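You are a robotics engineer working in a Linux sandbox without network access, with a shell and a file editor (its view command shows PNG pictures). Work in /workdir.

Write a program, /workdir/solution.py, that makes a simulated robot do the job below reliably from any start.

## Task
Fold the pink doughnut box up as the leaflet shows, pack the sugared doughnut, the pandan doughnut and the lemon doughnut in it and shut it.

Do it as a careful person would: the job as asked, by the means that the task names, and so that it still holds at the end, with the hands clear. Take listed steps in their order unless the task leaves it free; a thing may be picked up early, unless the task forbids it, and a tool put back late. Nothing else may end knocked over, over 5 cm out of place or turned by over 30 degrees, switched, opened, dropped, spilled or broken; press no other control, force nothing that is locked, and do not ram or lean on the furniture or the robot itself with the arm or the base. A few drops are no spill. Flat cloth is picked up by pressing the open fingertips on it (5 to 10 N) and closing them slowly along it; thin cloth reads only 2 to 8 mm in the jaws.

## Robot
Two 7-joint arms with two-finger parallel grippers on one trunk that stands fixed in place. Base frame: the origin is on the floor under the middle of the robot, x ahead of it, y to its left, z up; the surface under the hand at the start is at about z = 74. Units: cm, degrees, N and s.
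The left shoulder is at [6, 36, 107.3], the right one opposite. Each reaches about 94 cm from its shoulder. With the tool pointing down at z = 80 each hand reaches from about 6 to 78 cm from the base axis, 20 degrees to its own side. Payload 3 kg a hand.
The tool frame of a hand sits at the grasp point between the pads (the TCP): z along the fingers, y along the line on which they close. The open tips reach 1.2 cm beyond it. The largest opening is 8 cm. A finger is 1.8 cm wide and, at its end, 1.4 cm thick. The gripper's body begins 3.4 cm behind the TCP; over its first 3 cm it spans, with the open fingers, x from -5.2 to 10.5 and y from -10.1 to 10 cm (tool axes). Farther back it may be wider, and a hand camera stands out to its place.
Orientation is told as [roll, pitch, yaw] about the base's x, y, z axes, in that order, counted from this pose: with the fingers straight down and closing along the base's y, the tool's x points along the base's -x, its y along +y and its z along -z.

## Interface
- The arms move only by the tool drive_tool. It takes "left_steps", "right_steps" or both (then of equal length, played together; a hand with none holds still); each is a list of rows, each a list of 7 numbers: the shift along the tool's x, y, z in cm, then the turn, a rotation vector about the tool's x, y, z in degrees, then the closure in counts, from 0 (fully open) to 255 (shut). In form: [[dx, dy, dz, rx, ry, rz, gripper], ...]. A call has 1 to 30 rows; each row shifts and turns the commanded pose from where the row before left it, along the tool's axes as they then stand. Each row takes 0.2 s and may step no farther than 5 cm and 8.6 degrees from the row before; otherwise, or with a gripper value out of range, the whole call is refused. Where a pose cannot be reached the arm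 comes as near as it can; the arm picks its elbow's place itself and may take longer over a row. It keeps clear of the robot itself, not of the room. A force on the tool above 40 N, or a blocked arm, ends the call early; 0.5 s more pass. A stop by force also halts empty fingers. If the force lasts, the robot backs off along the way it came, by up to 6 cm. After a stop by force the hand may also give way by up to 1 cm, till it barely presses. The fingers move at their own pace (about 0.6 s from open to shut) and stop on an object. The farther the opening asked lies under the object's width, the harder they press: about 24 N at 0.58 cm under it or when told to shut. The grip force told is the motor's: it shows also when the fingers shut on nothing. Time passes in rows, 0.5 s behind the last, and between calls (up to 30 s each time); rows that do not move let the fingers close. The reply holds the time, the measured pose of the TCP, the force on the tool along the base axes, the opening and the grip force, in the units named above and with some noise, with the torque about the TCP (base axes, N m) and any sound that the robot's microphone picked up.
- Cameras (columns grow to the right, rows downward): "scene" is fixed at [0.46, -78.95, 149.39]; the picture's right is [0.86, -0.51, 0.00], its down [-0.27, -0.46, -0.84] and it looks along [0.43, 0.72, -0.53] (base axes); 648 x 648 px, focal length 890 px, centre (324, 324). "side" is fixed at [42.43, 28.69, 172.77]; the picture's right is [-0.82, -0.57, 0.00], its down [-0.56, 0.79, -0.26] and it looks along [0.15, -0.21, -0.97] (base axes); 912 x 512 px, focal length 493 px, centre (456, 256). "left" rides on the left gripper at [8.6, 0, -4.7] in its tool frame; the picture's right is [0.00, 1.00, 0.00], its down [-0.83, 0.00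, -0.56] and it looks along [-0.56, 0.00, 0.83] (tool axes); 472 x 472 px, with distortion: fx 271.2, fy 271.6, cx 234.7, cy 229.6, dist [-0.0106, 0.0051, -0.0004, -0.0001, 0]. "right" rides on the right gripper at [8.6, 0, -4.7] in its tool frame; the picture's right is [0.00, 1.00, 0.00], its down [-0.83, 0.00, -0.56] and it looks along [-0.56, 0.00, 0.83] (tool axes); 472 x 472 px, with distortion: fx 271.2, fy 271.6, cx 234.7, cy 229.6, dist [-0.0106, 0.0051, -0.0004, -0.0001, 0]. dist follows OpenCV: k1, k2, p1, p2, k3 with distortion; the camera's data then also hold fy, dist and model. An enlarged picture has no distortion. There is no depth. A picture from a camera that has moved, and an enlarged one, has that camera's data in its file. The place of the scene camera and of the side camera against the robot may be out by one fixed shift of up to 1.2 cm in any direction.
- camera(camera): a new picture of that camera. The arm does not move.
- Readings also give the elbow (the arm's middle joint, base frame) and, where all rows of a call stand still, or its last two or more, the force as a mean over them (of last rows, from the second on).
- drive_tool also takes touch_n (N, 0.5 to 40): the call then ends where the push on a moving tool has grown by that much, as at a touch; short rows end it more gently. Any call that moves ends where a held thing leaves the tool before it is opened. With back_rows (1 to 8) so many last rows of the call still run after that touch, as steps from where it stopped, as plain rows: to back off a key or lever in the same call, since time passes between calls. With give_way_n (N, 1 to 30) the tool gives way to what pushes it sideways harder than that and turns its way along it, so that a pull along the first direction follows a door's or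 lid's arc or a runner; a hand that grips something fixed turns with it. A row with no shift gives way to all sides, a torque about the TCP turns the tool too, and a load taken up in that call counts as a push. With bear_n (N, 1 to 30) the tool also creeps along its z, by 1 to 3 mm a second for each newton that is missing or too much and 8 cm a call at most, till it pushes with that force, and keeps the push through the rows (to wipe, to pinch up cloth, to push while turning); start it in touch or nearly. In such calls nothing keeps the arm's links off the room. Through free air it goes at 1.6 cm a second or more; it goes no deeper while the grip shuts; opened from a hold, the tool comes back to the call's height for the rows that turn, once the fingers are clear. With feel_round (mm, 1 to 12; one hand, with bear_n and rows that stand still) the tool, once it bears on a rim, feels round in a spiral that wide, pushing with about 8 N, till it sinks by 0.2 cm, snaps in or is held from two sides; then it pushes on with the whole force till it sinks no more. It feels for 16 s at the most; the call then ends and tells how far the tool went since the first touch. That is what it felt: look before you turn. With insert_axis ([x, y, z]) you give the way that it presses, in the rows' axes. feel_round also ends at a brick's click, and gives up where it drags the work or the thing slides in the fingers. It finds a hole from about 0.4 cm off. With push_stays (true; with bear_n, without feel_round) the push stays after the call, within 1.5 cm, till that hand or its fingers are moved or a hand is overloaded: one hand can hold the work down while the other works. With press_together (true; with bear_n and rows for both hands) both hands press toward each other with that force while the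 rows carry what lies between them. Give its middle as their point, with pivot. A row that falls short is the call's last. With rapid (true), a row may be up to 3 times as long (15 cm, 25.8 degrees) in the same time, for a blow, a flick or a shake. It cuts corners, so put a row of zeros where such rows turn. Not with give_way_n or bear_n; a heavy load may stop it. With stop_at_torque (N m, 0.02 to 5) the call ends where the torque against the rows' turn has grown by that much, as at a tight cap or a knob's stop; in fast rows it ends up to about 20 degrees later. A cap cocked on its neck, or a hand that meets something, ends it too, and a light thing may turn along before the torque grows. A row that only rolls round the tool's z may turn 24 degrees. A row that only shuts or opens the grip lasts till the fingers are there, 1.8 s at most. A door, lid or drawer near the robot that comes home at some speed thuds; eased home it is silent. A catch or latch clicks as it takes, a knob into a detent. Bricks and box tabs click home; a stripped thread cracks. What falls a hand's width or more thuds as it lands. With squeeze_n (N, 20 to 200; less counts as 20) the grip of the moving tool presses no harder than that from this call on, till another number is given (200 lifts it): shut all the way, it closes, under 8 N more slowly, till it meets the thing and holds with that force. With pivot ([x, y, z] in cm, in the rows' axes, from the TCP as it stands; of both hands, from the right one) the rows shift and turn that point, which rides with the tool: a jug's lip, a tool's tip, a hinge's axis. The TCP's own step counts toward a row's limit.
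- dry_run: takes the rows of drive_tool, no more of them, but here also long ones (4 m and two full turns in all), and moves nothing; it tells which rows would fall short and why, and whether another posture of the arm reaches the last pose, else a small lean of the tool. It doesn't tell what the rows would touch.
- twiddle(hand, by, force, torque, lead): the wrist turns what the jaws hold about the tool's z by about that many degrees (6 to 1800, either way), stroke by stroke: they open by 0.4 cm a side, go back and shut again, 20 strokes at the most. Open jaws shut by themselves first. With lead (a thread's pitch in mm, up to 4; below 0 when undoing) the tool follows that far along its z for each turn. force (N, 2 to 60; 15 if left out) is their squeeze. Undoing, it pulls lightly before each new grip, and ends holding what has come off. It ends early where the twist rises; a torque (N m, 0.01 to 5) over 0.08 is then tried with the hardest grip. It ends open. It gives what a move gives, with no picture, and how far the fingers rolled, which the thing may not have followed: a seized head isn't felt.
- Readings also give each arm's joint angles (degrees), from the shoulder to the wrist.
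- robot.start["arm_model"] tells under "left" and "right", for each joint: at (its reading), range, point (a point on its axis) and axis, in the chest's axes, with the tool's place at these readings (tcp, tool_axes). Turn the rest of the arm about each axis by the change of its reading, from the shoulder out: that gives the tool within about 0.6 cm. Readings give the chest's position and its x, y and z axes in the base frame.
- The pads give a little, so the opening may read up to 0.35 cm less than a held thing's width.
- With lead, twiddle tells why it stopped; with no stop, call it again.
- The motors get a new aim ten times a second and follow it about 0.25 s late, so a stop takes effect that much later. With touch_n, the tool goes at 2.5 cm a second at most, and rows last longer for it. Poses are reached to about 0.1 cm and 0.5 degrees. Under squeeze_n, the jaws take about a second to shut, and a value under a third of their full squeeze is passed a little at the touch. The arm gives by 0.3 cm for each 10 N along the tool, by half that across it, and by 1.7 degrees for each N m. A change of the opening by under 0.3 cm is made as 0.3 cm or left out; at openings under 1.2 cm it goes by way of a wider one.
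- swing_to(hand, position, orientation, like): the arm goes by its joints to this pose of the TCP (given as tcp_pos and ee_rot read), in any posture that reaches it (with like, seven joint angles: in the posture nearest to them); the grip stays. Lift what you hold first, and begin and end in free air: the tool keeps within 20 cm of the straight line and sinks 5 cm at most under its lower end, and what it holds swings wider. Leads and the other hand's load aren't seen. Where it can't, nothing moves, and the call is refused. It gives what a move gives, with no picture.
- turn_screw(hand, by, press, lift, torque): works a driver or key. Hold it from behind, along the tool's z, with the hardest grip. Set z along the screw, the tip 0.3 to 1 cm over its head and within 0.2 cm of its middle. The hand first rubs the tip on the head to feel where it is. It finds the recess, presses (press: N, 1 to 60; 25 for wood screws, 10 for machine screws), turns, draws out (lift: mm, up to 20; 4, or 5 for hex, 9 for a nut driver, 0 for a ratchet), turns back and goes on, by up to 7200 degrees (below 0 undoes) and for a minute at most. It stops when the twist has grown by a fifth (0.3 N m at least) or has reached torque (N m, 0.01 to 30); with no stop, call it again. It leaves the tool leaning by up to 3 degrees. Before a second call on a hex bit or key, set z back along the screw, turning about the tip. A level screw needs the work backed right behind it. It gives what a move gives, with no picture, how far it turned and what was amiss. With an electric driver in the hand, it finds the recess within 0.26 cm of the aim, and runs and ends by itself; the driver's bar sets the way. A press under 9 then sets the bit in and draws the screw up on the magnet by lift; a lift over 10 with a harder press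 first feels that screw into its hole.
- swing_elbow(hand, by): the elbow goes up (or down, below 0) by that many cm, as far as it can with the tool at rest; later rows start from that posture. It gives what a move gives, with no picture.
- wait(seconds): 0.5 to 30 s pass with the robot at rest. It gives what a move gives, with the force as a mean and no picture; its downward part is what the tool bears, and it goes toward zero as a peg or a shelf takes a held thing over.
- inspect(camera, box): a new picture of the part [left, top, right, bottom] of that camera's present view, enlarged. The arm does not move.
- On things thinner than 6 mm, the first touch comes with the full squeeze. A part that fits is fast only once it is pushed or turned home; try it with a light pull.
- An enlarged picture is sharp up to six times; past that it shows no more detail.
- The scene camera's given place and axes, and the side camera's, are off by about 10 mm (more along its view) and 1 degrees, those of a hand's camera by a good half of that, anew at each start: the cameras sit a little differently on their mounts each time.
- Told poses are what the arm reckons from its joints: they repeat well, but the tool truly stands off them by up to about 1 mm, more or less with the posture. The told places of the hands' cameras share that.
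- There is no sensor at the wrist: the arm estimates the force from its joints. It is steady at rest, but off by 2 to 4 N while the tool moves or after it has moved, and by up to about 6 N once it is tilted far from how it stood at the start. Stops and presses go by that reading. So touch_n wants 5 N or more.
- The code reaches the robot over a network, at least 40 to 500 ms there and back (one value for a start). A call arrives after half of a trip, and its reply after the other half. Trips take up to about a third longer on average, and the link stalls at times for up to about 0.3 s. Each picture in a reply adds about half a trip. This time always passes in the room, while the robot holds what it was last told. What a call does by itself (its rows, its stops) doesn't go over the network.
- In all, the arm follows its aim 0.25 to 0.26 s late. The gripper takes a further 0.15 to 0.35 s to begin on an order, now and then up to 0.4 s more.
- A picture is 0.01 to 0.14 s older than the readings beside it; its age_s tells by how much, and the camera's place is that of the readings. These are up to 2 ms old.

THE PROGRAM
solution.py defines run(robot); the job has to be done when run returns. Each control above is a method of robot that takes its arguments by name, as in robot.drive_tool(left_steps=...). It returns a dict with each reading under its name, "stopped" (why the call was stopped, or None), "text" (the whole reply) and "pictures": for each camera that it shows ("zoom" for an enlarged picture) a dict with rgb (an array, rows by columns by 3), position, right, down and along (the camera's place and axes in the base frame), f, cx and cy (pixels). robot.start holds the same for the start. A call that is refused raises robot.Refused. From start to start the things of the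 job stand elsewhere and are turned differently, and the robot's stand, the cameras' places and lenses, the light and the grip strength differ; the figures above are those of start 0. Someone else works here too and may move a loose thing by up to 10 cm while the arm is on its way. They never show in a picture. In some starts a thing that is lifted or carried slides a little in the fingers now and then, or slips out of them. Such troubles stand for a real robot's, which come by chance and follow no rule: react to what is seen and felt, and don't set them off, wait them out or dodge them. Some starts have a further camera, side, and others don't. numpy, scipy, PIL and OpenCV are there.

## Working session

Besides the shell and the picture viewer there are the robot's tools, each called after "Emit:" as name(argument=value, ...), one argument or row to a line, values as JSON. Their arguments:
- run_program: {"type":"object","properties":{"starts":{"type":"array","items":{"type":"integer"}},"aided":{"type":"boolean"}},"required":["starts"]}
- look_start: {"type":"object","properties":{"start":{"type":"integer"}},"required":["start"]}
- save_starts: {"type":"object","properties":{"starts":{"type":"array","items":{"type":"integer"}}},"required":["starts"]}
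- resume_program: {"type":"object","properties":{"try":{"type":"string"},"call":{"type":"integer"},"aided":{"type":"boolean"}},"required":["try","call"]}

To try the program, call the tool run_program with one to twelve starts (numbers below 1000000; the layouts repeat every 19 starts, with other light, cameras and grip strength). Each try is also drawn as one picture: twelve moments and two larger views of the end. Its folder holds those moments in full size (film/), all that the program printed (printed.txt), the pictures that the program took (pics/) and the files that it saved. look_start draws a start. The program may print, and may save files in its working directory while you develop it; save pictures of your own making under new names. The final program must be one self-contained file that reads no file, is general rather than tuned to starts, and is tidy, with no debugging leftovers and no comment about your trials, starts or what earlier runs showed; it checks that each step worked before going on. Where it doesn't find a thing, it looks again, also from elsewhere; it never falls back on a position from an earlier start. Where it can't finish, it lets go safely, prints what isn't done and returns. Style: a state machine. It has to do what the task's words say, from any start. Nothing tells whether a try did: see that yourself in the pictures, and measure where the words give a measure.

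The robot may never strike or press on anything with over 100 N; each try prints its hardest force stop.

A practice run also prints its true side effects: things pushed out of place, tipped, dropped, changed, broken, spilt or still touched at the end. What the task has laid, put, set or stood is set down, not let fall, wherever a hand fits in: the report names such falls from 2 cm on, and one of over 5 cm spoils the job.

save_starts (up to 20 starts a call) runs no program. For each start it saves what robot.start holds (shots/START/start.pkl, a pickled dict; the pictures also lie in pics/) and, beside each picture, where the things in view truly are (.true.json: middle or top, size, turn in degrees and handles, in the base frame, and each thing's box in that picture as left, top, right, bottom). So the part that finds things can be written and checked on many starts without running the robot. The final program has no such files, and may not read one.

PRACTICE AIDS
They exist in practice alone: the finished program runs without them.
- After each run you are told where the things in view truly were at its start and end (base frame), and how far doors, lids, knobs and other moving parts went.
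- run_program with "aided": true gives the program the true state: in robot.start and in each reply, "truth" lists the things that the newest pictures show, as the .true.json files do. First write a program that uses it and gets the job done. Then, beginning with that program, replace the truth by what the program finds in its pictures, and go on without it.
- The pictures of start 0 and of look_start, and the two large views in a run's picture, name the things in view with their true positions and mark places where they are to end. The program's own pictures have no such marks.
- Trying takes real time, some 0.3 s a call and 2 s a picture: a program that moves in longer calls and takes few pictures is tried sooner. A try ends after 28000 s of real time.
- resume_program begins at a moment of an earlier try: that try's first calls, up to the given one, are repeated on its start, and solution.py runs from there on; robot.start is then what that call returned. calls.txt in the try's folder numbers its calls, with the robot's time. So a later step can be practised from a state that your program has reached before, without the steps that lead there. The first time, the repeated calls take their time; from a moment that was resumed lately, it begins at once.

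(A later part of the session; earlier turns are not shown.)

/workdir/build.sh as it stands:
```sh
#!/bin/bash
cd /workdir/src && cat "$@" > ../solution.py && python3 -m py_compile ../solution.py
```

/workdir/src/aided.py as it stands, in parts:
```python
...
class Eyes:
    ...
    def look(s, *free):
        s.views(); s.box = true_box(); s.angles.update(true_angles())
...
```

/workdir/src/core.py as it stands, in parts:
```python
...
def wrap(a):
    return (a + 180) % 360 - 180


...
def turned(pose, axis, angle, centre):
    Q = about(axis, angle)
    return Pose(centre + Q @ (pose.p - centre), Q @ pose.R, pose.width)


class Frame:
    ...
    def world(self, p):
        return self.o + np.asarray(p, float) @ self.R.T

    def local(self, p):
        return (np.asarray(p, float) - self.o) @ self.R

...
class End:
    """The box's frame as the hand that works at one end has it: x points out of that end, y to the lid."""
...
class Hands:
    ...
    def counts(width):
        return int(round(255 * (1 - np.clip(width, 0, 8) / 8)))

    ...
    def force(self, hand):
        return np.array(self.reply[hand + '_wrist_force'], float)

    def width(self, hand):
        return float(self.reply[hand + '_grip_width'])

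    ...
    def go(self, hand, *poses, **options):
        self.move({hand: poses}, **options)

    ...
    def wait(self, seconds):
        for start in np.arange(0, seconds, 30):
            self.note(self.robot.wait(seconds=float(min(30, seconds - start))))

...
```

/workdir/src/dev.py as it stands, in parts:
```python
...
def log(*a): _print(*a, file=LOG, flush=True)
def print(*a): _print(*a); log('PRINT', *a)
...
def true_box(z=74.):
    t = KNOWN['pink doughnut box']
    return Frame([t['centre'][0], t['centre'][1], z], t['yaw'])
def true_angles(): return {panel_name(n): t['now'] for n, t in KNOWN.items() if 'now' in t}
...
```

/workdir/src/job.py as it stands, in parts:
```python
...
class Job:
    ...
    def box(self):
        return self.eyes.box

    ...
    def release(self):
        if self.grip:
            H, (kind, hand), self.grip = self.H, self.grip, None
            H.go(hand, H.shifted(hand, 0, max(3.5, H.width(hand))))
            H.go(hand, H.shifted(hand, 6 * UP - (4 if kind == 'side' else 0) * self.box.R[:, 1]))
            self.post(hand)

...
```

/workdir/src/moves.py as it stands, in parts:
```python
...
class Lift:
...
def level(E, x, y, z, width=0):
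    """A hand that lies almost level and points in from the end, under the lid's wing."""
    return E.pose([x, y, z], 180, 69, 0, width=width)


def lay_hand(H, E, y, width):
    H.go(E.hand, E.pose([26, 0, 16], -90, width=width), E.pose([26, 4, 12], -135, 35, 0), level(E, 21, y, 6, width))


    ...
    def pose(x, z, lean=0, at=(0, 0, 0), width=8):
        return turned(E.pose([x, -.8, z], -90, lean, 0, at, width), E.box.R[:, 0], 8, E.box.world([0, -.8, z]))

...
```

```bash
cd /workdir; cat > w <<'EOF'
#!/bin/bash
# w run first last [width] [J] : log lines of calls first..last
awk -v a=$2 -v b=$3 '{n=($1=="!")?$2:$1; if (n ~ /^[0-9]+$/) c=n+0; if (c>=a && c<=b) print}' /workdir/runs/$1/log.txt | sed -E "$([ -z "$5" ] && echo 's/J\([^)]*\)//g;') s/\(the readings are.*//; s/; the commanded pose.*//; s/^([0-9]+) [a-z_]+\/([a-z_]+\/)?/\1 /; s/ box\(-?0\.[0-2],-?0\.[0-2],0\.[12]\)y-?[01]\??//" | cut -c1-${4:-150}
EOF
chmod +x w; for s in 13 27 4 2; do echo == $s; grep -n -B2 -A1 'out of reach' runs/068_start$s/log.txt | grep -v PRINT | head -8 | cut -c1-330; done
```

```text
== 13
170-203 side_wall/roll_flap t630 L(-8.9,-0.9,7.0)F(-1,-2,2)w4.2J(58,21,-38,148,52,12,-29) box(0.0,0.0,0.1)y0 
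171-204 side_wall/roll_flap/clamp t632 L(-9.0,-0.9,5.8)F(-3,-1,6)w3.9J(54,23,-34,147,57,11,-32) box(0.0,0.0,0.1)y0 LfrontE=94 Linner=63 Ltop=67
172:   ! 204 left hand out of reach, approached as far as the arm can: row 5 (row 5: the arm would meet the other arm; short by 0.4 cm and 0.0 degrees)
174-205 recover/withdraw t632 L(-8.9,-0.9,5.8)F(-2,-0,6)w3.9J(54,23,-34,147,57,11,-32) box(0.0,0.0,0.1)y0 
175-206 recover/withdraw t633 L(-8.9,-1.2,8.0)F(0,-1,2)w3.8J(62,19,-43,150,50,13,-27) box(0.0,0.0,0.1)y0 LbackE=93 LfrontE=91 Linner=44 Ltop=54
176:   ! 206 left hand out of reach, approached as far as the arm can: row 2 (row 2: the arm would meet the other arm; short by 1.6 cm and 0.0 degrees)
177-207 recover/withdraw t635 R(5.4,-5.6,4.6)F(-2,1,-0)w3.6J(44,38,9,115,30,14,-68) box(0.1,-0.0,0.1)y0 front=83
== 27
140-169 side_wall/roll_flap t521 L(-8.9,-0.9,7.2)F(-3,1,3)w4.1J(66,22,-45,149,59,14,-33) box(0.0,0.0,0.1)y0 LbackE=96
141-170 side_wall/roll_flap/clamp t522 L(-8.9,-0.9,6.8)F(-2,-0,4)w4.0J(65,23,-44,149,60,14,-34) box(0.0,0.0,0.1)y0 Linner=44
142:   ! 170 left hand out of reach, approached as far as the arm can: row 2 (row 2: the arm would meet the other arm; short by 0.3 cm and 0.0 degrees)
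144-171 recover/withdraw t523 L(-8.9,-0.9,6.8)F(-2,-0,4)w4.0J(65,23,-44,149,60,14,-34) box(0.0,0.0,0.1)y0 
145-172 recover/withdraw t524 L(-8.8,-1.1,8.0)F(-0,-1,1)w3.8J(68,20,-48,150,56,15,-30) box(0.1,-0.1,0.1)y0 LbackE=94 Linner=33 Ltop=64
146:   ! 172 left hand out of reach, approached as far as the arm can: row 1 (row 1: the arm would meet the other arm; short by 0.8 cm and 0.0 degrees)
147-173 recover/withdraw t526 R(5.3,-5.7,4.8)F(-2,-1,1)w3.5J(50,37,6,116,37,14,-72) box(0.1,-0.1,0.1)y0 front=81
== 4
65-79 back_wall/post t263 L(-14.9,14.8,34.9)F(3,-0,-1)w8.0J(19,-52,-40,150,-32,77,-90) R(14.9,-14.9,34.8)F(0,0,-1)w8.0J(51,-0,6,117,0,64,-32) box(0.0,-0.3,0.1)y1 LbackE=-13
66-82 square_blank/tow/hold t267 L(-0.0,-7.5,19.2)F(1,1,-0)w7.0J(71,-68,-63,174,-61,71,21) box(0.0,0.0,0.1)y0 
67:   ! 82 left hand out of reach, approached as far as the arm can: row 9 (row 9: the arm would meet the robot's body; short by 1.1 cm and 0.0 degrees)
69-83 recover/withdraw t268 L(-0.0,-7.5,19.2)F(2,1,-1)w7.0J(71,-68,-63,174,-61,71,21) box(0.0,0.0,0.1)y0 
--
72-86 recover/withdraw t275 R(14.5,-15.2,35.0)F(1,0,-0)w8.0J(51,-1,7,117,0,64,-32) box(0.0,0.0,0.1)y0 
73-89 square_blank/tow/hold t278 L(-0.0,-7.6,19.2)F(2,1,-2)w7.0J(71,-68,-63,174,-60,71,21) box(0.0,0.0,0.1)y0 
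74:   ! 89 left hand out of reach, approached as far as the arm can: row 9 (row 9: the arm would meet the robot's body; short by 0.9 cm and 0.0 degrees)
== 2
64-74 front_wall/crease_front t243 R(3.3,-9.4,10.5)F(-0,1,-1)w0.0J(148,-77,-96,150,-114,86,114) box(0.1,0.9,0.2)y1 
65-75 front_wall t244 R(12.9,-15.3,10.9)F(1,0,0)w0.0J(124,-83,-93,161,-94,82,98) box(0.1,0.9,0.2)y1 
66:   ! 75 right hand out of reach, approached as far as the arm can: row 4 (row 4: the arm would meet the robot's body; short by 1.5 cm and 3.0 degrees)
68-76 recover/withdraw t245 L(-3.7,9.7,1.8)F(-3,2,16)w8.0J(60,39,-34,123,66,51,-151) box(0.1,0.9,0.2)y1 
--
130-158 recover/withdraw t515 L(-20.8,-0.9,34.1)F(-0,1,1)w8.0J(129,-54,-117,56,-46,91,-93) box(0.1,-0.3,0.1)y-2 
131-159 recover/withdraw t520 R(29.1,-7.8,35.0)F(1,1,-1)w8.0J(46,59,-27,27,23,97,-56) box(0.1,-0.3,0.1)y-2 
132:   ! 159 right hand out of reach, approached as far as the arm can: row 11 (row 11: the arm is stretched; short by 3.1 cm and 0.0 degrees)
```

```bash
cd /workdir; ./w 068_start14 14 34; grep -n 'back_wall' runs/068_start14/log.txt | head -1 | cut -c1-30; ./w 068_start14 100 122
```

```text
14 press t16 L(-2.3,3.7,1.7)F(-5,-0,16)w8.0 
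15 front_wall t18 R(11.1,-22.8,11.0)F(1,1,2)w0.0 
16 lift_front t20 R(3.09,-14.42,3.84)F(1,-1,-0)w0.0 
17 walk t22 R(3.14,-14.41,1.72)F(0,-1,0)w0.0 
18 walk t24 R(3.11,-14.43,1.26)F(-2,-0,5)w0.0 
19 walk t25 R(3.11,-14.43,1.35)F(1,1,-1)w0.0 
20 walk t27 R(3.10,-13.87,1.29)F(0,-0,-1)w0.0 
21 walk t28 R(3.10,-13.33,1.35)F(0,-0,-1)w0.0 
22 walk t29 R(3.11,-13.26,1.36)F(0,-0,-1)w0.0 
23 walk t30 R(3.11,-13.16,1.37)F(0,-3,-1)w0.0 
24 walk t31 R(3.12,-13.13,1.37)F(-0,-4,0)w0.0 
25 walk t32 R(3.19,-13.03,1.39)F(0,-5,1)w0.0 
26 walk t33 R(3.21,-12.90,1.39)F(2,-7,1)w0.0 
27 walk t36 R(2.70,-12.69,1.76)F(1,1,-1)w0.0 box(-0.0,0.4,0.1)y0 
28 lift_front t41 R(3.09,-9.65,5.41)F(1,-2,1)w0.0 box(0.1,0.5,0.1)y0 
29 lift_front t43 R(3.10,-12.95,2.05)F(1,-0,0)w0.0 box(0.1,0.5,0.1)y0 
30 front_wall t45 L(-3.7,9.5,3.7)F(-1,-1,-0)w8.0 box(0.1,0.5,0.1)y0 
31 press t46 L(-3.7,9.5,3.0)F(-1,1,1)w8.0 box(0.1,0.5,0.1)y0 
32 press t47 L(-3.7,9.5,1.8)F(-2,0,1)w8.0 box(0.1,0.5,0.1)y0 
33 press t49 L(-3.8,9.5,1.7)F(-3,-1,9)w8.0 box(0.1,0.5,0.2)y0 
34 crease_front t55 R(3.1,-2.7,3.8)F(0,-0,-0)w0.0 box(0.1,0.5,0.2)y0 
75:93 back_wall/approach t270 
100 walk t282 L(4.2,31.4,1.4)F(-0,-1,1)w0.0 
101 walk t284 L(4.3,31.5,1.9)F(-0,-0,-2)w0.0 
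102 walk t286 L(4.2,30.8,1.9)F(-0,1,-1)w0.0 
103 walk t287 L(4.2,30.4,1.8)F(-0,1,1)w0.0 
104 walk t288 L(4.2,30.3,1.8)F(-1,0,0)w0.0 
105 walk t289 L(4.2,30.2,1.8)F(-1,1,-1)w0.0 
106 walk t290 L(4.3,30.0,1.8)F(-1,1,-0)w0.0 
107 walk t291 L(4.3,29.8,1.8)F(-1,1,-1)w0.0 
108 walk t292 L(4.3,29.7,1.7)F(-0,1,-1)w0.0 
109 walk t293 L(4.3,29.5,1.8)F(-1,-0,-1)w0.0 
110 walk t294 L(4.3,29.4,1.8)F(-1,1,-0)w0.0 
111 walk t295 L(4.3,29.2,1.8)F(-1,1,1)w0.0 
112 walk t296 L(4.3,29.0,1.8)F(-1,-0,-1)w0.0 
113 walk t299 L(4.8,28.9,2.2)F(0,-0,-1)w0.0 
114 fold_back t303 L(4.4,26.7,10.8)F(-1,-0,-1)w0.0 
115 fold_back t307 L(3.0,12.6,20.8)F(0,1,-1)w0.0 
116 fold_back t314 L(-1.1,2.8,5.0)F(-1,-0,-0)w0.0 
117 fold_back t315 L(-1.1,2.4,4.4)F(0,0,0)w0.0 
118 fold_back t346  
119 fold_back t377  
120 fold_back t381 L(3.8,14.1,20.1)F(-2,-1,0)w0.0 
121 fold_back t383 L(3.9,14.1,32.0)F(-1,-3,-1)w0.0 
122 post t387 L(-14.8,15.1,35.4)F(1,-0,-1)w8.0 R(15.0,-15.1,35.0)F(-1,-1,1)w8.0 
PRINT back_wall: the panel "back" stands at -0 degrees
```

```bash
cd /workdir; ./w 068_start14 96 103 200 J; ./w 068_start14 130 136 200 J; echo; ./w 068_start9 14 30;  echo; ./w 068_start13 18 30; echo; ./w 068_start2 14 32
```

```text
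96 press t274 R(20.0,-0.2,1.8)F(-2,-1,11)w8.0J(-10,59,45,103,-23,41,-94) 
97 press t275 R(20.0,-0.2,1.7)F(-3,-4,19)w8.0J(-10,59,45,103,-23,41,-94) 
98 fold_back t279 L(4.4,31.4,4.2)F(0,0,-1)w0.0J(26,40,-25,112,29,34,-145) 
99 walk t281 L(4.2,31.5,2.1)F(0,0,1)w0.0J(24,42,-23,111,30,32,-146) 
100 walk t282 L(4.2,31.4,1.4)F(-0,-1,1)w0.0J(24,43,-22,111,30,32,-146) 
101 walk t284 L(4.3,31.5,1.9)F(-0,-0,-2)w0.0J(24,43,-23,111,30,32,-146) 
102 walk t286 L(4.2,30.8,1.9)F(-0,1,-1)w0.0J(24,42,-23,112,30,32,-145) 
103 walk t287 L(4.2,30.4,1.8)F(-0,1,1)w0.0J(25,42,-22,113,30,31,-145) 
131 press t396 R(20.0,-0.2,2.5)F(-1,-1,0)w8.0J(-113,-53,140,99,67,64,-143) 
132 press t398 R(19.9,-0.2,1.8)F(-5,-3,15)w8.0J(-113,-54,140,99,68,64,-144) 
133 press t399 R(19.9,-0.2,1.8)F(-5,-4,18)w8.0J(-113,-54,140,99,68,64,-144) 
134 fold_back t403 L(4.4,31.4,4.1)F(1,1,-0)w0.0J(10,37,-9,113,11,31,-134) 
135 walk t405 L(4.3,31.5,2.1)F(-1,-1,0)w0.0J(11,40,-10,112,12,29,-135) 
136 walk t407 L(4.4,31.4,1.4)F(-1,1,-0)w0.0J(10,40,-9,112,13,28,-135) 

14 press t16 R(2.3,3.7,1.8)F(5,0,11)w8.0 
15 front_wall t19 L(-13.7,-17.4,11.1)F(-2,0,1)w0.0 
16 lift_front t20 L(-2.78,-14.37,3.79)F(-0,0,1)w0.0 
17 walk t22 L(-2.77,-14.32,1.72)F(0,1,2)w0.0 
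18 walk t24 L(-2.82,-14.34,1.25)F(0,-1,7)w0.0 
19 walk t25 L(-2.80,-14.35,1.39)F(-1,-0,1)w0.0 
20 walk t27 L(-2.76,-13.80,1.36)F(-1,0,2)w0.0 
21 walk t28 L(-2.68,-13.36,1.29)F(0,0,2)w0.0 
   ! 21 stopped in row 4 (left hand): the force on the tool passed its limit at 40 N 
22 walk t30 L(-2.85,-13.41,1.29)F(-0,0,2)w0.0 R(2.22,3.69,1.77)F(5,1,12)w8.0 
23 walk t31 L(-2.94,-13.27,1.26)F(1,-0,5)w0.0 
24 walk t32 L(-2.92,-13.15,1.25)F(0,-2,4)w0.0 
25 walk t33 L(-2.92,-13.13,1.25)F(-0,-4,5)w0.0 
26 walk t34 L(-2.93,-13.10,1.26)F(0,-7,6)w0.0 
27 walk t36 L(-3.50,-12.79,1.60)F(0,-3,-0)w0.0 front=5
28 lift_front t40 L(-3.09,-9.77,5.45)F(-2,-4,1)w0.0 box(-0.2,0.6,0.1)y-2 front=55
29 lift_front t43 L(-2.99,-12.75,2.07)F(2,1,1)w0.0 box(-0.1,0.5,0.1)y-2 front=25
30 front_wall t44 R(3.8,9.2,3.1)F(-1,3,0)w8.0 box(-0.2,0.4,0.2)y-2 

18 walk t23 R(3.10,-14.50,1.23)F(3,1,7)w0.0 
19 walk t25 R(3.14,-14.54,1.33)F(0,1,1)w0.0 
20 walk t26 R(3.10,-13.90,1.28)F(0,0,0)w0.0 
21 walk t28 R(3.17,-13.42,1.23)F(0,-0,0)w0.0 
22 walk t28 R(3.15,-13.31,1.24)F(0,-1,0)w0.0 
23 walk t29 R(3.12,-13.20,1.25)F(0,-1,-0)w0.0 
24 walk t30 R(3.12,-13.10,1.26)F(-1,-3,-0)w0.0 
25 walk t31 R(3.14,-13.05,1.26)F(0,-5,0)w0.0 
26 walk t33 R(2.68,-12.88,1.58)F(1,-6,-0)w0.0 
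27 lift_front t37 R(2.99,-9.63,5.42)F(1,-1,1)w0.0 box(0.0,0.6,0.1)y1 
28 lift_front t40 R(2.99,-12.82,2.03)F(0,1,2)w0.0 box(0.0,0.6,0.1)y1 
29 front_wall t41 L(-3.8,9.2,3.3)F(0,-1,0)w8.0 box(0.0,0.5,0.2)y1 
30 press t41 L(-3.7,9.3,2.6)F(0,-1,0)w8.0 box(0.0,0.5,0.2)y1 

14 press t16 L(-2.3,3.6,1.8)F(-4,-4,18)w8.0 
15 front_wall t20 R(14.0,-16.0,11.1)F(1,2,0)w0.0 
16 lift_front t22 R(3.00,-14.46,3.78)F(2,-0,-0)w0.0 
17 walk t24 R(3.16,-14.40,1.71)F(-1,-1,0)w0.0 
18 walk t25 R(3.12,-14.48,1.23)F(-0,0,4)w0.0 
19 walk t27 R(3.08,-14.42,1.36)F(-1,1,0)w0.0 
20 walk t28 R(3.14,-13.82,1.30)F(-1,-0,-1)w0.0 
21 walk t30 R(3.16,-13.39,1.32)F(0,0,-1)w0.0 
22 walk t31 R(3.10,-13.21,1.35)F(1,-0,-1)w0.0 
23 walk t32 R(3.16,-13.13,1.33)F(0,-1,-1)w0.0 
24 walk t33 R(3.20,-13.05,1.36)F(1,-4,-1)w0.0 
25 walk t34 R(3.20,-12.92,1.35)F(2,-5,-0)w0.0 
26 walk t35 R(3.20,-12.85,1.34)F(2,-6,0)w0.0 
27 walk t38 R(2.69,-12.70,1.63)F(5,-6,-1)w0.0 box(-0.1,0.4,0.1)y1 front=5
28 lift_front t39 R(2.79,-12.73,1.82)F(0,-1,-1)w0.0 box(-0.0,0.8,0.2)y2 front=1
   ! 28 stopped in row 5 (left hand): the force on the tool passed its limit at 40 N 
29 lift_front t43 L(-2.31,4.01,1.80)F(-5,-1,21)w8.0 R(3.18,-9.28,5.35)F(1,-0,-0)w0.0 box(-0.0,0.8,0.1)y2 
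30 lift_front t46 R(3.19,-12.63,1.98)F(0,0,2)w0.0 box(-0.0,0.8,0.1)y2 
31 front_wall t47 L(-3.6,9.4,3.2)F(-1,-1,-2)w8.0 box(-0.0,0.8,0.2)y2 
32 press t48 L(-3.7,9.4,2.5)F(-0,0,-0)w8.0 box(-0.0,0.8,0.2)y2 
```

```bash
cd /workdir; grep -E '^   !|post|release' runs/068_start14/log.txt | sed -E 's/J\([^)]*\)//g' | head -14 | cut -c1-170; ./w 068_start14 76 94; grep -n 'heard' runs/068_start9/log.txt | cut -c1-100
```

```text
7 survey/post t8 L(-10.5,18.2,35.0)F(-0,-0,-1)w8.0 R(10.5,-18.3,35.1)F(-0,-0,0)w8.0 box(0.0,0.0,0.1)y0 
40 front_wall/post t126 L(-10.5,18.5,35.5)F(-1,1,-2)w8.0 R(10.5,-18.4,35.1)F(-0,0,1)w8.0 box(0.1,0.5,0.2)y0 
78 front_wall/post t248 L(-10.4,18.4,35.4)F(-2,0,-0)w8.0 R(10.6,-18.4,35.0)F(-0,-0,-0)w8.0 box(0.3,1.5,0.2)y6 
88 turn_blank/tow/release t262 L(-0.1,-5.4,4.6)F(0,-1,0)w3.5 box(-0.1,0.4,0.2)y0 front=79
89 turn_blank/tow/release t263 L(-0.1,-5.4,10.6)F(1,-0,-2)w3.5 box(-0.1,0.4,0.2)y0 
90 turn_blank/tow/release t267 L(-14.8,15.1,35.4)F(-1,-1,0)w8.0 box(-0.1,0.4,0.2)y0 
122 back_wall/post t387 L(-14.8,15.1,35.4)F(1,-0,-1)w8.0 R(15.0,-15.1,35.0)F(-1,-1,1)w8.0 box(0.0,0.0,0.2)y0 
158 back_wall/post t510 L(-14.9,15.0,35.5)F(1,-1,-2)w8.0 R(15.0,-15.0,34.9)F(-1,1,1)w8.0 box(0.1,0.1,0.2)y0 
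194 back_wall/post t633 L(-14.8,15.0,35.5)F(1,-0,-2)w8.0 R(15.0,-15.0,34.9)F(-1,-1,0)w8.0 box(0.1,0.1,0.2)y0 
76 crease_front t242 R(3.0,-9.6,10.4)F(1,1,1)w0.0 box(0.4,1.5,0.2)y6 
77 front_wall t244 R(21.9,-24.6,22.1)F(-2,0,-0)w0.0 box(0.4,1.5,0.2)y6 
78 post t248 L(-10.4,18.4,35.4)F(-2,0,-0)w8.0 R(10.6,-18.4,35.0)F(-0,-0,-0)w8.0 box(0.3,1.5,0.2)y6 
81 hold t253 L(0.0,-7.3,10.6)F(-2,-0,-2)w7.0 
84 hold t256 L(0.0,-5.4,4.7)F(-2,-1,-2)w0.3 box(0.1,0.3,0.2)y0 front=90
85 hold t257 L(0.0,-5.4,4.7)F(-1,-1,-1)w0.3 box(0.1,0.3,0.2)y0 
87 tow t261 L(-9.8,-8.1,4.7)F(1,-1,0)w0.3 box(-7.7,-2.8,0.2)y-21 
88 release t262 L(-0.1,-5.4,4.6)F(0,-1,0)w3.5 box(-0.1,0.4,0.2)y0 front=79
89 release t263 L(-0.1,-5.4,10.6)F(1,-0,-2)w3.5 box(-0.1,0.4,0.2)y0 
90 release t267 L(-14.8,15.1,35.4)F(-1,-1,0)w8.0 box(-0.1,0.4,0.2)y0 
93 approach t270 R(20.0,-0.2,5.8)F(1,1,1)w8.0 
178:   ! 211 heard: click, click
219:   ! 256 heard: click, click
```

```bash
cd /workdir; ./w 068_start2 96 152 130 | grep -v 'walk t' | head -42; grep -h -c 'limit at 4[0-3]' runs/068*/log.txt | tr '\n' ' '; grep -h -B1 '^   !.*limit at 4[0-3]' runs/068*/log.txt | grep -v '^ ' | cut -c1-40 | grep -v '^--'
```

```text
96 front_wall t343 R(24.1,-12.1,22.1)F(-0,0,-2)w0.0 
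97 post t347 L(-21.0,2.8,34.3)F(-0,1,0)w8.0 R(20.9,-2.9,35.0)F(1,-1,-1)w8.0 
100 hold t350 L(-0.3,-7.9,9.6)F(-3,0,0)w7.0 
103 hold t354 L(-0.2,-6.1,3.6)F(-1,-0,0)w0.3 box(0.0,-0.4,0.2)y0 front=90
104 hold t355 L(-0.2,-6.1,3.6)F(-1,0,-1)w0.3 box(0.0,-0.4,0.2)y0 
106 tow t360 L(-8.7,-7.2,3.6)F(-3,1,4)w0.3 box(-11.9,-2.6,0.2)y37 
107 release t362 L(-0.3,-5.9,3.6)F(-0,2,-0)w3.5 front=87
108 release t363 L(-0.3,-5.8,9.5)F(1,2,1)w3.5 
109 release t366 L(-15.1,14.9,34.2)F(-2,0,-0)w8.0 
112 approach t369 R(19.8,-0.0,5.8)F(0,0,1)w8.0 
114 press t371 R(19.8,-0.0,2.6)F(0,1,0)w8.0 
115 press t373 R(19.8,0.0,1.8)F(0,-3,11)w8.0 
116 press t374 R(19.8,0.0,1.8)F(0,-5,18)w8.0 
117 fold_back t377 L(4.3,31.1,3.0)F(0,2,1)w0.0 
131 fold_back t398 L(4.3,26.8,9.7)F(-3,6,0)w0.0 box(0.1,-0.7,0.2)y1 back=14 lid=15 tuck=6
132 fold_back t403 L(2.8,12.2,19.6)F(-0,3,-1)w0.0 box(0.1,-0.6,0.2)y1 back=57 lid=23 tuck=3
133 fold_back t410 L(-1.2,2.7,4.2)F(-1,8,13)w0.0 box(0.1,-0.5,0.1)y1 back=140 LbackE=-5 lid=17 RbackE=-5
134 fold_back t411 L(-1.2,2.4,3.9)F(-3,11,20)w0.0 box(0.1,-0.6,0.1)y1 back=145 LbackE=-15 lid=11 RbackE=-15
135 fold_back t442  box(0.1,-0.6,0.1)y1 back=149 front=81 LbackE=-30 lid=6 RbackE=-30
136 fold_back t473  box(0.1,-0.6,0.1)y1 
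137 fold_back t477 L(3.8,13.7,18.9)F(-2,-0,-1)w0.0 box(0.1,-0.6,0.2)y1 back=91 lid=14 RbackE=-16 tuck=1
138 fold_back t479 L(3.7,13.8,30.9)F(-2,0,-1)w0.0 box(0.1,-0.6,0.2)y1 
139 post t482 L(-14.9,14.9,34.3)F(2,0,-1)w8.0 R(15.0,-14.9,35.0)F(1,0,-0)w8.0 box(0.1,-0.6,0.1)y1 LbackE=-16
142 hold t486 L(-0.3,-7.7,9.6)F(0,-0,1)w7.0 box(0.3,11.8,0.1)y-1 back=127 lid=26
145 hold t490 L(-14.8,14.9,34.2)F(1,1,-0)w8.0 back=92 lid=18
146 hold t493 L(-0.2,-7.7,9.5)F(-1,1,1)w7.0 box(-0.7,11.9,0.1)y4 back=127 lid=26
149 hold t498 L(-13.8,15.9,34.2)F(-1,2,-0)w8.0 back=92 lid=18
150 hold t501 L(-0.2,-7.7,9.5)F(0,-1,2)w7.0 box(3.0,12.0,0.2)y-21 back=126 lid=27
0 0 4 0 1 0 2 1 0 1 60 front_wall/lift_front/walk t146 R(3.2
62 front_wall/lift_front/walk t149 R(3.1
224 side_wall/roll_flap/clamp t666 L(-9.
28 front_wall/lift_front t39 R(2.79,-12.
24 front_wall/lift_front/walk t29 R(3.19
30 front_wall/lift_front/walk t35 R(3.15
18 front_wall/lift_front/walk t26 R(3.14
21 front_wall/lift_front/walk t28 L(-2.6
```

```bash
cd /workdir; for s in 0 9 7 11 22 13 27; do echo "== $s: $(grep -E 'post t|release t' runs/068_start$s/log.txt | grep -oE 'L\([^)]*,3[45]\.[0-9]\)F\([^)]*\)w[0-9.]*J\([^)]*\)' | grep -oE 'J.*' | cut -d, -f1,3 | tr -d 'J(' | tr '\n' ' ')"; echo "   R: $(grep -E 'post t|release t' runs/068_start$s/log.txt | grep -oE 'R\([^)]*,3[45]\.[0-9]\)F\([^)]*\)w[0-9.]*J\([^)]*\)' | grep -oE 'J.*' | cut -d, -f1,3 | tr -d 'J(' | tr '\n' ' ')"; grep -m1 'clamp.*L(' runs/068_start$s/log.txt | grep -oE 'J\([^)]*\)'; done; grep -E 'post t' runs/068_start0/log.txt | sed -n '4,7p' | cut -c1-200
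```

```text
== 0: 19,-30 -12,-1 50,-45 49,-44 25,-29 28,-32 24,-28 21,-25 39,-41 42,-44 42,-44 26,-30 7,-13 
   R: 21,23 15,28 2,38 -12,51 -10,48 10,29 20,18 18,21 18,20 32,6 32,6 
J(24,21,-9,149,25,2,-9)
== 9: 9,-19 -14,4 25,-33 8,-18 -15,2 -10,-4 -18,5 -20,6 -1,-11 15,-26 26,-30 29,-33 31,-34 24,-29 10,-16 
   R: 21,19 17,23 13,28 13,32 5,40 19,25 27,16 23,16 23,16 41,-2 39,-0 
J(2,20,-1,152,-2,0,4)
== 7: 12,-25 11,-25 23,-45 11,-35 -24,-1 -21,-4 -24,-1 -22,-2 -12,-12 -5,-19 
   R: 20,25 24,20 28,28 28,26 
J(-12,21,3,149,11,2,-21)
== 11: 4,-21 2,-18 -0,-21 -16,-7 -52,24 -50,22 -56,29 -52,25 -33,7 
   R: 20,28 17,32 15,38 22,36 
J(-23,21,7,148,-12,3,-5)
== 22: 23,-21 27,-24 33,-33 17,-19 -22,14 -20,13 -32,23 -31,23 -2,-3 
   R: 21,15 19,17 23,22 5,34 
J(8,20,-2,151,-20,1,26)
== 13: 19,-28 22,-31 26,-34 58,-46 57,-46 40,-43 112,-126 110,-124 117,-129 
   R: 22,24 63,-17 74,-28 68,-22 46,-7 
J(54,23,-34,147,57,11,-32)
== 27: 29,-32 30,-33 58,-48 55,-47 45,-46 45,-47 44,-46 47,-48 
   R: 20,19 76,-36 78,-27 52,-13 
J(65,23,-44,149,60,14,-34)
111 ears/post t352 R(21.1,0.0,35.0)F(1,-0,-2)w8.0J(-12,4,51,112,-4,65,-50) box(0.0,0.1,0.1)y1 
134 ears/post t442 L(-20.9,-0.0,35.0)F(0,-2,-0)w7.9J(24,-20,-28,134,-10,64,-88) box(0.0,0.1,0.1)y0 
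156 raise_flap/post t505 L(-20.8,-0.0,34.9)F(3,-1,-0)w8.0J(21,-19,-25,134,-9,63,-89) box(-0.0,-0.1,0.1)y0 
178 side_wall/post t549 L(-20.8,0.0,35.0)F(1,-1,-0)w8.0J(39,-24,-41,134,-17,65,-82) box(0.0,0.1,0.1)y0 
```

```bash
cd /workdir; cat > /tmp/b.py <<'EOF'
import pickle,sys
for s in (0,9,7,11,22,13,27,4):
    S=pickle.load(open(f'runs/068_start{s}/shots.pkl','rb')); out=[]
    for x in S:
        k=x['known']; b=k.get('pink doughnut box back wall'); l=k.get('pink doughnut box lid')
        if b and b['now']>30 and x['n']<200 and (not out or x['n']-last>2):
            out.append(f"{x['n']}{x['tag'][:5]}:{b['now']:.0f}{'' if b['call']==x['n'] else '@%d'%b['call']}/{l['now']:.0f}"); last=x['n']
    print(s,' '.join(out))
EOF
python3 /tmp/b.py; ./w 068_start9 188 213 | grep -v '^[0-9]* clamp t[0-9]*  $' | tail -12;  ./w 068_start0 208 224 | grep -v '^[0-9]* clamp t[0-9]*  $' | tail -9
```

```text
0 79back_:87/4 82squar:87/4 86squar:83/4 91squar:81@89/4 94ears/:81/4 98ears/:80/4 112ears/:71/4 117ears/:71/4 121ears/:72/4 135ears/:78/4 157raise:86/4 179side_:88/4 184raise:88/4 188raise:88/4
9 79back_:87/6 82squar:87/6 86squar:83/6 91squar:82@89/6 94ears/:82/6 98ears/:80/6 112ears/:77/6 117ears/:77/6 121ears/:76/6 135ears/:76/6 158raise:81/6 181side_:83/6 186recov:83@184/6 189side_:83/6 193side_:83/6
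7 77back_:86/1 80squar:86/1 84squar:83/0 89squar:80@87/0 92ears/:80/0 96ears/:78/0 110ears/:76/0 115ears/:76/0 119ears/:76/0 133ears/:76/0 156raise:81/0 178side_:83/0 183recov:83@181/0 186side_:83/0 190side_:83/0
11 78back_:87/12 81squar:87/12 85squar:84/12 90squar:83@88/12 93ears/:83/12 97ears/:81/12 111ears/:74/12 116ears/:74/12 120ears/:75/12 134ears/:77/12 157raise:84/10 179side_:85/10 184recov:85@182/10 187side_:85/10 191side_:84/10
22 79back_:87/2 82squar:87/2 86squar:84/2 91squar:78@89/2 94ears/:78/2 98ears/:77/2 112ears/:78/2 117ears/:78/2 121ears/:77/2 135ears/:72/2 159raise:79/2 181side_:81/2 186recov:81@184/2 189side_:81/2 193side_:79/2
13 120back_:86/1 123squar:86/1 127squar:82/1 132squar:80@130/0 135ears/:80/0 139ears/:78/0 153ears/:76/0 158ears/:76/0 162ears/:76/0 176ears/:71/0 198raise:80/0
27 85back_:87/7 88squar:87/7 92squar:83/7 97squar:78@95/6 100ears/:78/6 104ears/:78/6 118ears/:78/6 123ears/:78/6 127ears/:77/6 141ears/:72/6 164raise:80/6 177recov:80@175/6 180side_:80/6 184side_:78/6 197recov:81@195/6
4 80back_:88/5 87recov:88/5 94recov:88/5
196 roll_flap t574 L(-17.2,-0.5,11.4)F(1,1,2)w8.0 
197 roll_flap t578 L(-10.9,-1.0,7.1)F(0,2,1)w8.0 
198 roll_flap t580 L(-9.0,-0.9,7.1)F(-0,0,1)w4.1 
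199 clamp t582 L(-9.1,-0.9,4.1)F(0,1,2)w3.8 Linner=88 Ltop=58
201 clamp t585 L(-9.6,-0.8,3.9)F(0,1,2)w2.6 Linner=96 Ltop=63
203 clamp t587 L(-10.2,-0.8,3.9)F(-1,1,2)w1.4 Linner=105 Ltop=68
205 clamp t589 L(-10.5,-0.8,4.0)F(-1,3,2)w0.9 Linner=112
207 clamp t592 L(-10.5,-0.8,4.1)F(-1,1,2)w0.9 
209 clamp t594 L(-10.5,-0.8,3.7)F(-3,-2,18)w1.0 Linner=102 Ltop=78
211 clamp t597 L(-10.5,-0.8,3.8)F(1,1,1)w2.3 back=88
   ! 211 heard: click, click
213 roll_flap t601 L(-24.0,-3.0,14.1)F(0,1,1)w3.0 
213 roll_flap t625 R(9.1,-0.9,7.1)F(2,-1,2)w4.2 
214 clamp t628 R(9.1,-0.7,4.0)F(1,2,3)w3.8 Rinner=45 Router=90
215 clamp t629  RfrontE=92
216 clamp t630 R(9.6,-0.7,3.7)F(-0,2,0)w2.5 Rinner=61
218 clamp t633 R(10.2,-0.7,4.0)F(-2,1,1)w1.8 RfrontE=90 Rinner=86 Rtop=82
220 clamp t636 R(10.5,-0.7,4.1)F(2,1,3)w0.9 Rinner=109 Rtop=71
222 clamp t638 R(10.5,-0.7,3.9)F(3,-0,1)w1.0 Rinner=100 Rtop=80
   ! 222 heard: click, click
224 clamp t641 R(10.5,-0.7,3.8)F(7,-3,17)w1.0 
```

```bash
cd /workdir; sed -n '158,163p' runs/068_start22/calls.txt; cat > src/exp.py <<'EOF'


def show(tag):
    A = true_angles(); H = JOB[0].H
    log('      ', tag, ' '.join(f'{k}={A[n]:.1f}' for k, n in (('b', 'back'), ('f', 'front'), ('o', 'left outer'), ('t', 'left top'), ('i', 'left inner'), ('bE', 'left back ear'))),
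        f"z={JOB[0].box.local(H.pose('left').p)[2]:.2f} w={H.width('left'):.2f} Fz={H.force('left')[2]:.0f} heard={H.heard}")
def START(job):
    H, eyes = job.H, job.eyes
    eyes.look(); job.grip = ('front', 'right'); E = End(job.box, 'left')
    def pose(x, z, lean=0, at=(0, 0, 0), width=8, y=-.8, tilt=8):
        return turned(E.pose([x, y, z], -90, lean, 0, at, width), E.box.R[:, 0], tilt, E.box.world([0, y, z]))
    def clamp(x, z, width):
        H.go(E.hand, pose(x, z, width=width), step=.4); H.wait(.5); show(f'clamp {x} {z} {width}')
    def stay(*ts):
        for t in ts:
            H.wait(t); show(f'wait {t}')
            if H.heard: raise Late
    H.closure['left'] = H.counts(.9)
    show('start')
    clamp(10.4, 3, .9); stay(2, 3, 5)
    clamp(10.4, 2.6, .9); stay(2, 3, 5)
    clamp(10.4, 2.6, 1.25); stay(2, 3)
    for tilt in (12, 4, 12, 4, 8):
        H.go(E.hand, pose(10.4, 2.8, width=1.25, tilt=tilt), turn=2); show(f'tilt {tilt}')
    stay(.5)
    for x in (10.7, 10.1, 10.7, 10.1, 10.4):
        H.go(E.hand, pose(x, 2.8, width=1.25), step=.2); show(f'x {x}')
    stay(.5)
    for w in (0, 1.25, 0, 1.25): clamp(10.4, 2.8, w)
    stay(2)
    return None,
EOF
./build.sh core.py aided.py moves.py job.py dev.py exp.py
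```

```text
158 504.6 s drive_tool
159 504.8 s camera
160 507.9 s drive_tool
161 509.5 s drive_tool
162 514.4 s drive_tool
163 517.4 s drive_tool
```

Emit:
resume_program(
  try="068_start22",
  call=174,
  aided=true,
)

```text
start 22: the program ran to its end; ended at 600 s after 35 calls; force stops 0; side effects: donut box front is still touched; donut box left side is still touched; donut box left inner is still touched; picture: runs/069_start22/film.png
truly, at the start (base frame, cm): pink doughnut box middle [46.8, 15.1, 74.1], turned -56.0 degrees; sugared doughnut middle [38.3, -23.2, 76.3], turned -63.0 degrees; pink doughnut box inside top [47.2, 15.3, 74.3], turned -56.0 degrees; pandan doughnut middle [46.1, -19.2, 76.3], turned -63.0 degrees; lemon doughnut middle [53.9, -15.2, 76.3], turned -63.0 degrees; pink doughnut box lid middle [61.4, 25.0, 74.1], turned to -0.0 degrees (shut 90.0, open 0.0); pink doughnut box tuck flap middle [68.4, 29.7, 74.1], turned to -0.0 degrees (shut 90.0, open 0.0); yellow t-shirt middle [72.0, -42.2, 77.6], its own corners (two of the hem, then the upper outer ends) [[80.0, -42.2, 74.2], [72.7, -43.3, 74.2], [67.3, -33.0, 74.1], [77.5, -50.5, 74.1]], the middle of its top edge [63.7, -40.9, 74.5], 19% lying open; pink doughnut box back wall middle [54.2, 20.1, 74.1], turned to -0.0 degrees (shut 90.0, open 0.0); pink doughnut box right lid wing middle [68.2, 15.0, 74.1], turned to 0.0 degrees (shut 90.0, open 0.0); pink doughnut box left lid wing middle [54.7, 35.0, 74.1], turned to 0.0 degrees (shut 90.0, open 0.0); pink doughnut box right back ear middle [61.4, 9.3, 74.1], turned to 0.0 degrees (shut 90.0, open 0.0); leaflet middle [88.6, 24.7, 87.3], turned -81.0 degrees; pink doughnut box left back ear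 middle [46.8, 30.8, 74.1], turned to 0.0 degrees (shut 90.0, open 0.0); serving board middle [46.1, -19.2, 74.6], turned -63.0 degrees; pink doughnut box right outer wall middle [54.8, 3.4, 74.1], turned to -0.0 degrees (shut 90.0, open 0.0)
truly, at the end (base frame, cm): pink doughnut box middle [50.1, 20.0, 74.1], turned -90.0 degrees; sugared doughnut middle [38.3, -23.2, 76.3], turned -63.0 degrees; pink doughnut box inside top [50.5, 20.0, 74.3], turned -90.0 degrees; pandan doughnut middle [46.1, -19.2, 76.3], turned -63.0 degrees; lemon doughnut middle [53.9, -15.2, 76.3], turned -63.0 degrees; pink doughnut box left inner wall middle [50.1, 30.0, 77.7], turned to 113.3 degrees (shut 90.0, open 0.0); pink doughnut box left outer wall middle [50.1, 30.8, 77.4], turned to 90.0 degrees (shut 90.0, open 0.0); pink doughnut box left front ear middle [46.9, 30.5, 77.3], turned to 89.6 degrees (shut 90.0, open 0.0); pink doughnut box left wall top middle [50.1, 30.5, 80.8], turned to 64.3 degrees (shut 90.0, open 0.0); pink doughnut box left back ear middle [53.7, 30.5, 77.6], turned to 89.6 degrees (shut 90.0, open 0.0); pink doughnut box front wall middle [44.4, 20.0, 77.4], turned to 89.6 degrees (shut 90.0, open 0.0); pink doughnut box right front ear middle [46.9, 9.5, 77.3], turned to 90.6 degrees (shut 90.0, open 0.0); pink doughnut box right back ear middle [53.7, 9.1, 77.6], turned to 81.7 degrees (shut 90.0, open 0.0); pink doughnut box left lid wing middle [57.1, 32.1, 86.1], turned to 0.1 degrees (shut 90.0, open 0.0); pink doughnut box right outer wall middle [50.1, 5.9, 74.2], turned to 0.2 degrees (shut 90.0, open 0.0); pink doughnut box back wall middle [56.2, 20.0, 77.4], turned to 82.6 degrees (shut 90.0, open 0.0)
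truly, parts that move: pink doughnut box lid turns from 90 (shut) to 0 (open) degrees: -0 at the start, -0 to 13.5 on the way, 1.7 at the end; pink doughnut box tuck flap turns from 90 (shut) to 0 (open) degrees: -0 at the start, -0 to 4.5 on the way, 0.7 at the end; pink doughnut box back wall turns from 90 (shut) to 0 (open) degrees: -0 at the start, -0 to 146.3 on the way, 82.6 at the end; pink doughnut box right lid wing turns from 90 (shut) to 0 (open) degrees: 0 at the start, 0 to 0.1 on the way, 0 at the end; pink doughnut box left lid wing turns from 90 (shut) to 0 (open) degrees: 0 at the start, 0 to 0.2 on the way, 0.1 at the end; pink doughnut box right back ear turns from 90 (shut) to 0 (open) degrees: 0 at the start, -24.3 to 138.4 on the way, 81.7 at the end; pink doughnut box left back ear turns from 90 (shut) to 0 (open) degrees: 0 at the start, -24.3 to 130.8 on the way, 89.6 at the end; pink doughnut box right outer wall turns from 90 (shut) to 0 (open) degrees: -0 at the start, -0.5 to 0.2 on the way, 0.2 at the end
The box is folded, packed and shut.
```

```bash
cd /workdir; grep -E '^      |!' $(ls -d runs/* | tail -1)/log.txt | cut -c1-130
```

```text
       start b=81.7 f=89.7 o=90.4 t=61.6 i=117.9 bE=90.0 z=4.05 w=0.94 Fz=2 heard=0
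       clamp 10.4 3 0.9 b=82.2 f=89.6 o=90.4 t=68.7 i=109.6 bE=90.1 z=3.82 w=1.04 Fz=22 heard=0
       wait 2 b=82.4 f=89.6 o=90.4 t=68.8 i=109.6 bE=90.1 z=3.81 w=1.04 Fz=21 heard=0
       wait 3 b=82.4 f=89.6 o=90.4 t=68.8 i=109.6 bE=90.1 z=3.81 w=1.04 Fz=20 heard=0
       wait 5 b=82.4 f=89.6 o=90.4 t=68.8 i=109.5 bE=90.1 z=3.81 w=1.04 Fz=20 heard=0
       clamp 10.4 2.6 0.9 b=82.4 f=89.5 o=90.4 t=68.8 i=109.5 bE=90.1 z=3.81 w=1.04 Fz=32 heard=0
       wait 2 b=82.4 f=89.5 o=90.4 t=68.8 i=109.5 bE=90.0 z=3.80 w=1.04 Fz=29 heard=0
       wait 3 b=82.4 f=89.5 o=90.4 t=68.9 i=109.5 bE=90.0 z=3.80 w=1.04 Fz=30 heard=0
       wait 5 b=82.4 f=89.5 o=90.4 t=68.9 i=109.4 bE=90.0 z=3.80 w=1.04 Fz=31 heard=0
       clamp 10.4 2.6 1.25 b=82.4 f=89.6 o=89.8 t=64.7 i=110.2 bE=89.5 z=3.86 w=1.30 Fz=0 heard=0
       wait 2 b=82.4 f=89.6 o=89.8 t=64.6 i=110.2 bE=89.5 z=3.86 w=1.30 Fz=-1 heard=0
       wait 3 b=82.4 f=89.6 o=89.8 t=64.6 i=110.3 bE=89.5 z=3.86 w=1.30 Fz=1 heard=0
       tilt 12 b=82.5 f=89.5 o=89.9 t=70.7 i=103.6 bE=89.7 z=3.87 w=1.37 Fz=27 heard=0
       tilt 4 b=82.5 f=89.4 o=90.0 t=70.5 i=103.7 bE=89.7 z=3.67 w=1.37 Fz=22 heard=0
       tilt 12 b=82.6 f=89.5 o=90.0 t=70.6 i=103.6 bE=89.6 z=3.90 w=1.37 Fz=26 heard=0
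       tilt 4 b=82.6 f=89.4 o=90.0 t=70.6 i=103.6 bE=89.6 z=3.69 w=1.37 Fz=23 heard=0
       tilt 8 b=82.6 f=89.5 o=90.1 t=70.4 i=103.8 bE=89.7 z=3.79 w=1.37 Fz=25 heard=0
       wait 0.5 b=82.6 f=89.5 o=90.1 t=70.4 i=103.8 bE=89.7 z=3.79 w=1.37 Fz=24 heard=0
       x 10.7 b=82.6 f=89.5 o=89.6 t=71.4 i=102.8 bE=89.4 z=3.79 w=1.37 Fz=24 heard=0
       x 10.1 b=82.6 f=89.5 o=90.4 t=70.6 i=103.6 bE=90.2 z=3.79 w=1.40 Fz=23 heard=0
       x 10.7 b=82.6 f=89.5 o=89.5 t=71.6 i=102.5 bE=89.4 z=3.79 w=1.37 Fz=22 heard=0
       x 10.1 b=82.6 f=89.5 o=90.4 t=70.6 i=103.5 bE=90.1 z=3.79 w=1.40 Fz=26 heard=0
       x 10.4 b=82.6 f=89.5 o=90.3 t=70.3 i=103.7 bE=89.8 z=3.80 w=1.37 Fz=24 heard=0
       wait 0.5 b=82.6 f=89.5 o=90.3 t=70.3 i=103.7 bE=89.8 z=3.80 w=1.37 Fz=23 heard=0
       clamp 10.4 2.8 0 b=82.6 f=89.6 o=90.0 t=69.8 i=105.7 bE=89.6 z=3.80 w=1.22 Fz=25 heard=0
       clamp 10.4 2.8 1.25 b=82.6 f=89.5 o=90.3 t=65.3 i=112.2 bE=89.9 z=3.85 w=1.12 Fz=1 heard=0
       clamp 10.4 2.8 0 b=82.6 f=89.6 o=90.3 t=65.4 i=114.5 bE=89.9 z=3.85 w=0.90 Fz=-1 heard=0
       clamp 10.4 2.8 1.25 b=82.6 f=89.6 o=90.0 t=64.3 i=113.3 bE=89.6 z=3.87 w=1.08 Fz=-1 heard=0
       wait 2 b=82.6 f=89.6 o=90.0 t=64.3 i=113.3 bE=89.6 z=3.87 w=1.08 Fz=1 heard=0
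```

```bash
cd /workdir; python3 - <<'EOF'
s = open('src/exp.py').read()
a = s.index("    show('start')")
s = s[:a] + '''    show('start')
    clamp(10.4, 4, 0)
    job.release(); show('released'); 
    O = End(job.box, 'right')
    lay_hand(H, O, 10, 0)
    H.go('right', level(O, 18, 11.5, 4.1, 3), level(O, 10, 11.5, 4.1, 3), step=2); show('behind')
    for y in (9.2, 8.8, 8.4, 8.0, 7.6):
        H.go('right', level(O, 10, y, 4.1, 3), step=.5); show(f'push {y}')
        if true_angles()['back'] > 89: break
    clamp(10.4, 4, .9); clamp(10.4, 3, .9); stay(2, 3)
    return None,
'''
s = s.replace("heard={H.heard}\")", "heard={H.heard} R={H.force('right') @ JOB[0].box.R} yaw={wrap(true_box().yaw - JOB[0].box.yaw):.1f}\")")
open('src/exp.py', 'w').write(s)
EOF
./build.sh core.py aided.py moves.py job.py dev.py exp.py
```

```text
(no output)
```

Emit:
resume_program(
  try="068_start22",
  call=174,
  aided=true,
)

```text
start 22: the program ran to its end; ended at 564 s after 18 calls; force stops 0; side effects: donut box left side is still touched; donut box left inner is still touched; donut box back is still touched; picture: runs/070_start22/film.png
truly, at the start (base frame, cm): pink doughnut box middle [46.8, 15.1, 74.1], turned -56.0 degrees; sugared doughnut middle [38.3, -23.2, 76.3], turned -63.0 degrees; pink doughnut box inside top [47.2, 15.3, 74.3], turned -56.0 degrees; pandan doughnut middle [46.1, -19.2, 76.3], turned -63.0 degrees; lemon doughnut middle [53.9, -15.2, 76.3], turned -63.0 degrees; pink doughnut box lid middle [61.4, 25.0, 74.1], turned to -0.0 degrees (shut 90.0, open 0.0); pink doughnut box tuck flap middle [68.4, 29.7, 74.1], turned to -0.0 degrees (shut 90.0, open 0.0); yellow t-shirt middle [72.0, -42.2, 77.6], its own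 corners (two of the hem, then the upper outer ends) [[80.0, -42.2, 74.2], [72.7, -43.3, 74.2], [67.3, -33.0, 74.1], [77.5, -50.5, 74.1]], the middle of its top edge [63.7, -40.9, 74.5], 19% lying open; pink doughnut box back wall middle [54.2, 20.1, 74.1], turned to -0.0 degrees (shut 90.0, open 0.0); pink doughnut box right lid wing middle [68.2, 15.0, 74.1], turned to 0.0 degrees (shut 90.0, open 0.0); pink doughnut box left lid wing middle [54.7, 35.0, 74.1], turned to 0.0 degrees (shut 90.0, open 0.0); pink doughnut box right back ear middle [61.4, 9.3, 74.1], turned to 0.0 degrees (shut 90.0, open 0.0); leaflet middle [88.6, 24.7, 87.3], turned -81.0 degrees; pink doughnut box left back ear middle [46.8, 30.8, 74.1], turned to 0.0 degrees (shut 90.0, open 0.0); serving board middle [46.1, -19.2, 74.6], turned -63.0 degrees; pink doughnut box right outer wall middle [54.8, 3.4, 74.1], turned to -0.0 degrees (shut 90.0, open 0.0)
truly, at the end (base frame, cm): pink doughnut box middle [48.9, 19.7, 74.2], turned -95.0 degrees; sugared doughnut middle [38.3, -23.2, 76.3], turned -63.0 degrees; pink doughnut box inside top [49.3, 19.7, 74.3], turned -95.0 degrees; pandan doughnut middle [46.1, -19.2, 76.3], turned -63.0 degrees; lemon doughnut middle [53.9, -15.2, 76.3], turned -63.0 degrees; pink doughnut box left inner wall middle [49.8, 29.9, 77.8], turned to 117.0 degrees (shut 90.0, open 0.0); pink doughnut box left outer wall middle [49.9, 30.5, 77.4], turned to 90.3 degrees (shut 90.0, open 0.0); pink doughnut box left front ear middle [46.7, 30.4, 77.3], turned to 89.8 degrees (shut 90.0, open 0.0); pink doughnut box left wall top middle [49.8, 30.2, 80.8], turned to 62.8 degrees (shut 90.0, open 0.0); pink doughnut box right back ear middle [51.5, 8.6, 77.5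], turned to 81.7 degrees (shut 90.0, open 0.0); pink doughnut box right lid wing middle [54.4, 7.1, 86.2], turned to 0.0 degrees (shut 90.0, open 0.0); pink doughnut box back wall middle [54.9, 19.2, 77.4], turned to 84.9 degrees (shut 90.0, open 0.0); pink doughnut box left lid wing middle [56.5, 31.2, 86.1], turned to 0.2 degrees (shut 90.0, open 0.0); pink doughnut box right outer wall middle [47.7, 5.6, 74.2], turned to 0.1 degrees (shut 90.0, open 0.0); pink doughnut box front wall middle [43.3, 20.2, 77.4], turned to 89.7 degrees (shut 90.0, open 0.0); pink doughnut box lid middle [55.5, 19.2, 86.1], turned to 1.7 degrees (shut 90.0, open 0.0)
truly, parts that move: pink doughnut box lid turns from 90 (shut) to 0 (open) degrees: -0 at the start, -0 to 1.7 on the way, 1.7 at the end; pink doughnut box tuck flap turns from 90 (shut) to 0 (open) degrees: -0 at the start, -0 to 0.6 on the way, 0.6 at the end; pink doughnut box back wall turns from 90 (shut) to 0 (open) degrees: -0 at the start, -0 to 84.9 on the way, 84.9 at the end; pink doughnut box right lid wing turns from 90 (shut) to 0 (open) degrees: 0 at the start, 0 to 0 on the way, 0 at the end; pink doughnut box left lid wing turns from 90 (shut) to 0 (open) degrees: 0 at the start, 0 to 0.2 on the way, 0.2 at the end; pink doughnut box right back ear turns from 90 (shut) to 0 (open) degrees: 0 at the start, 0 to 81.7 on the way, 81.7 at the end; pink doughnut box left back ear turns from 90 (shut) to 0 (open) degrees: 0 at the start, 0 to 90 on the way, 89.9 at the end; pink doughnut box right outer wall turns from 90 (shut) to 0 (open) degrees: -0 at the start, -0 to 0.1 on the way, 0.1 at the end
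The box is folded, packed and shut.
```

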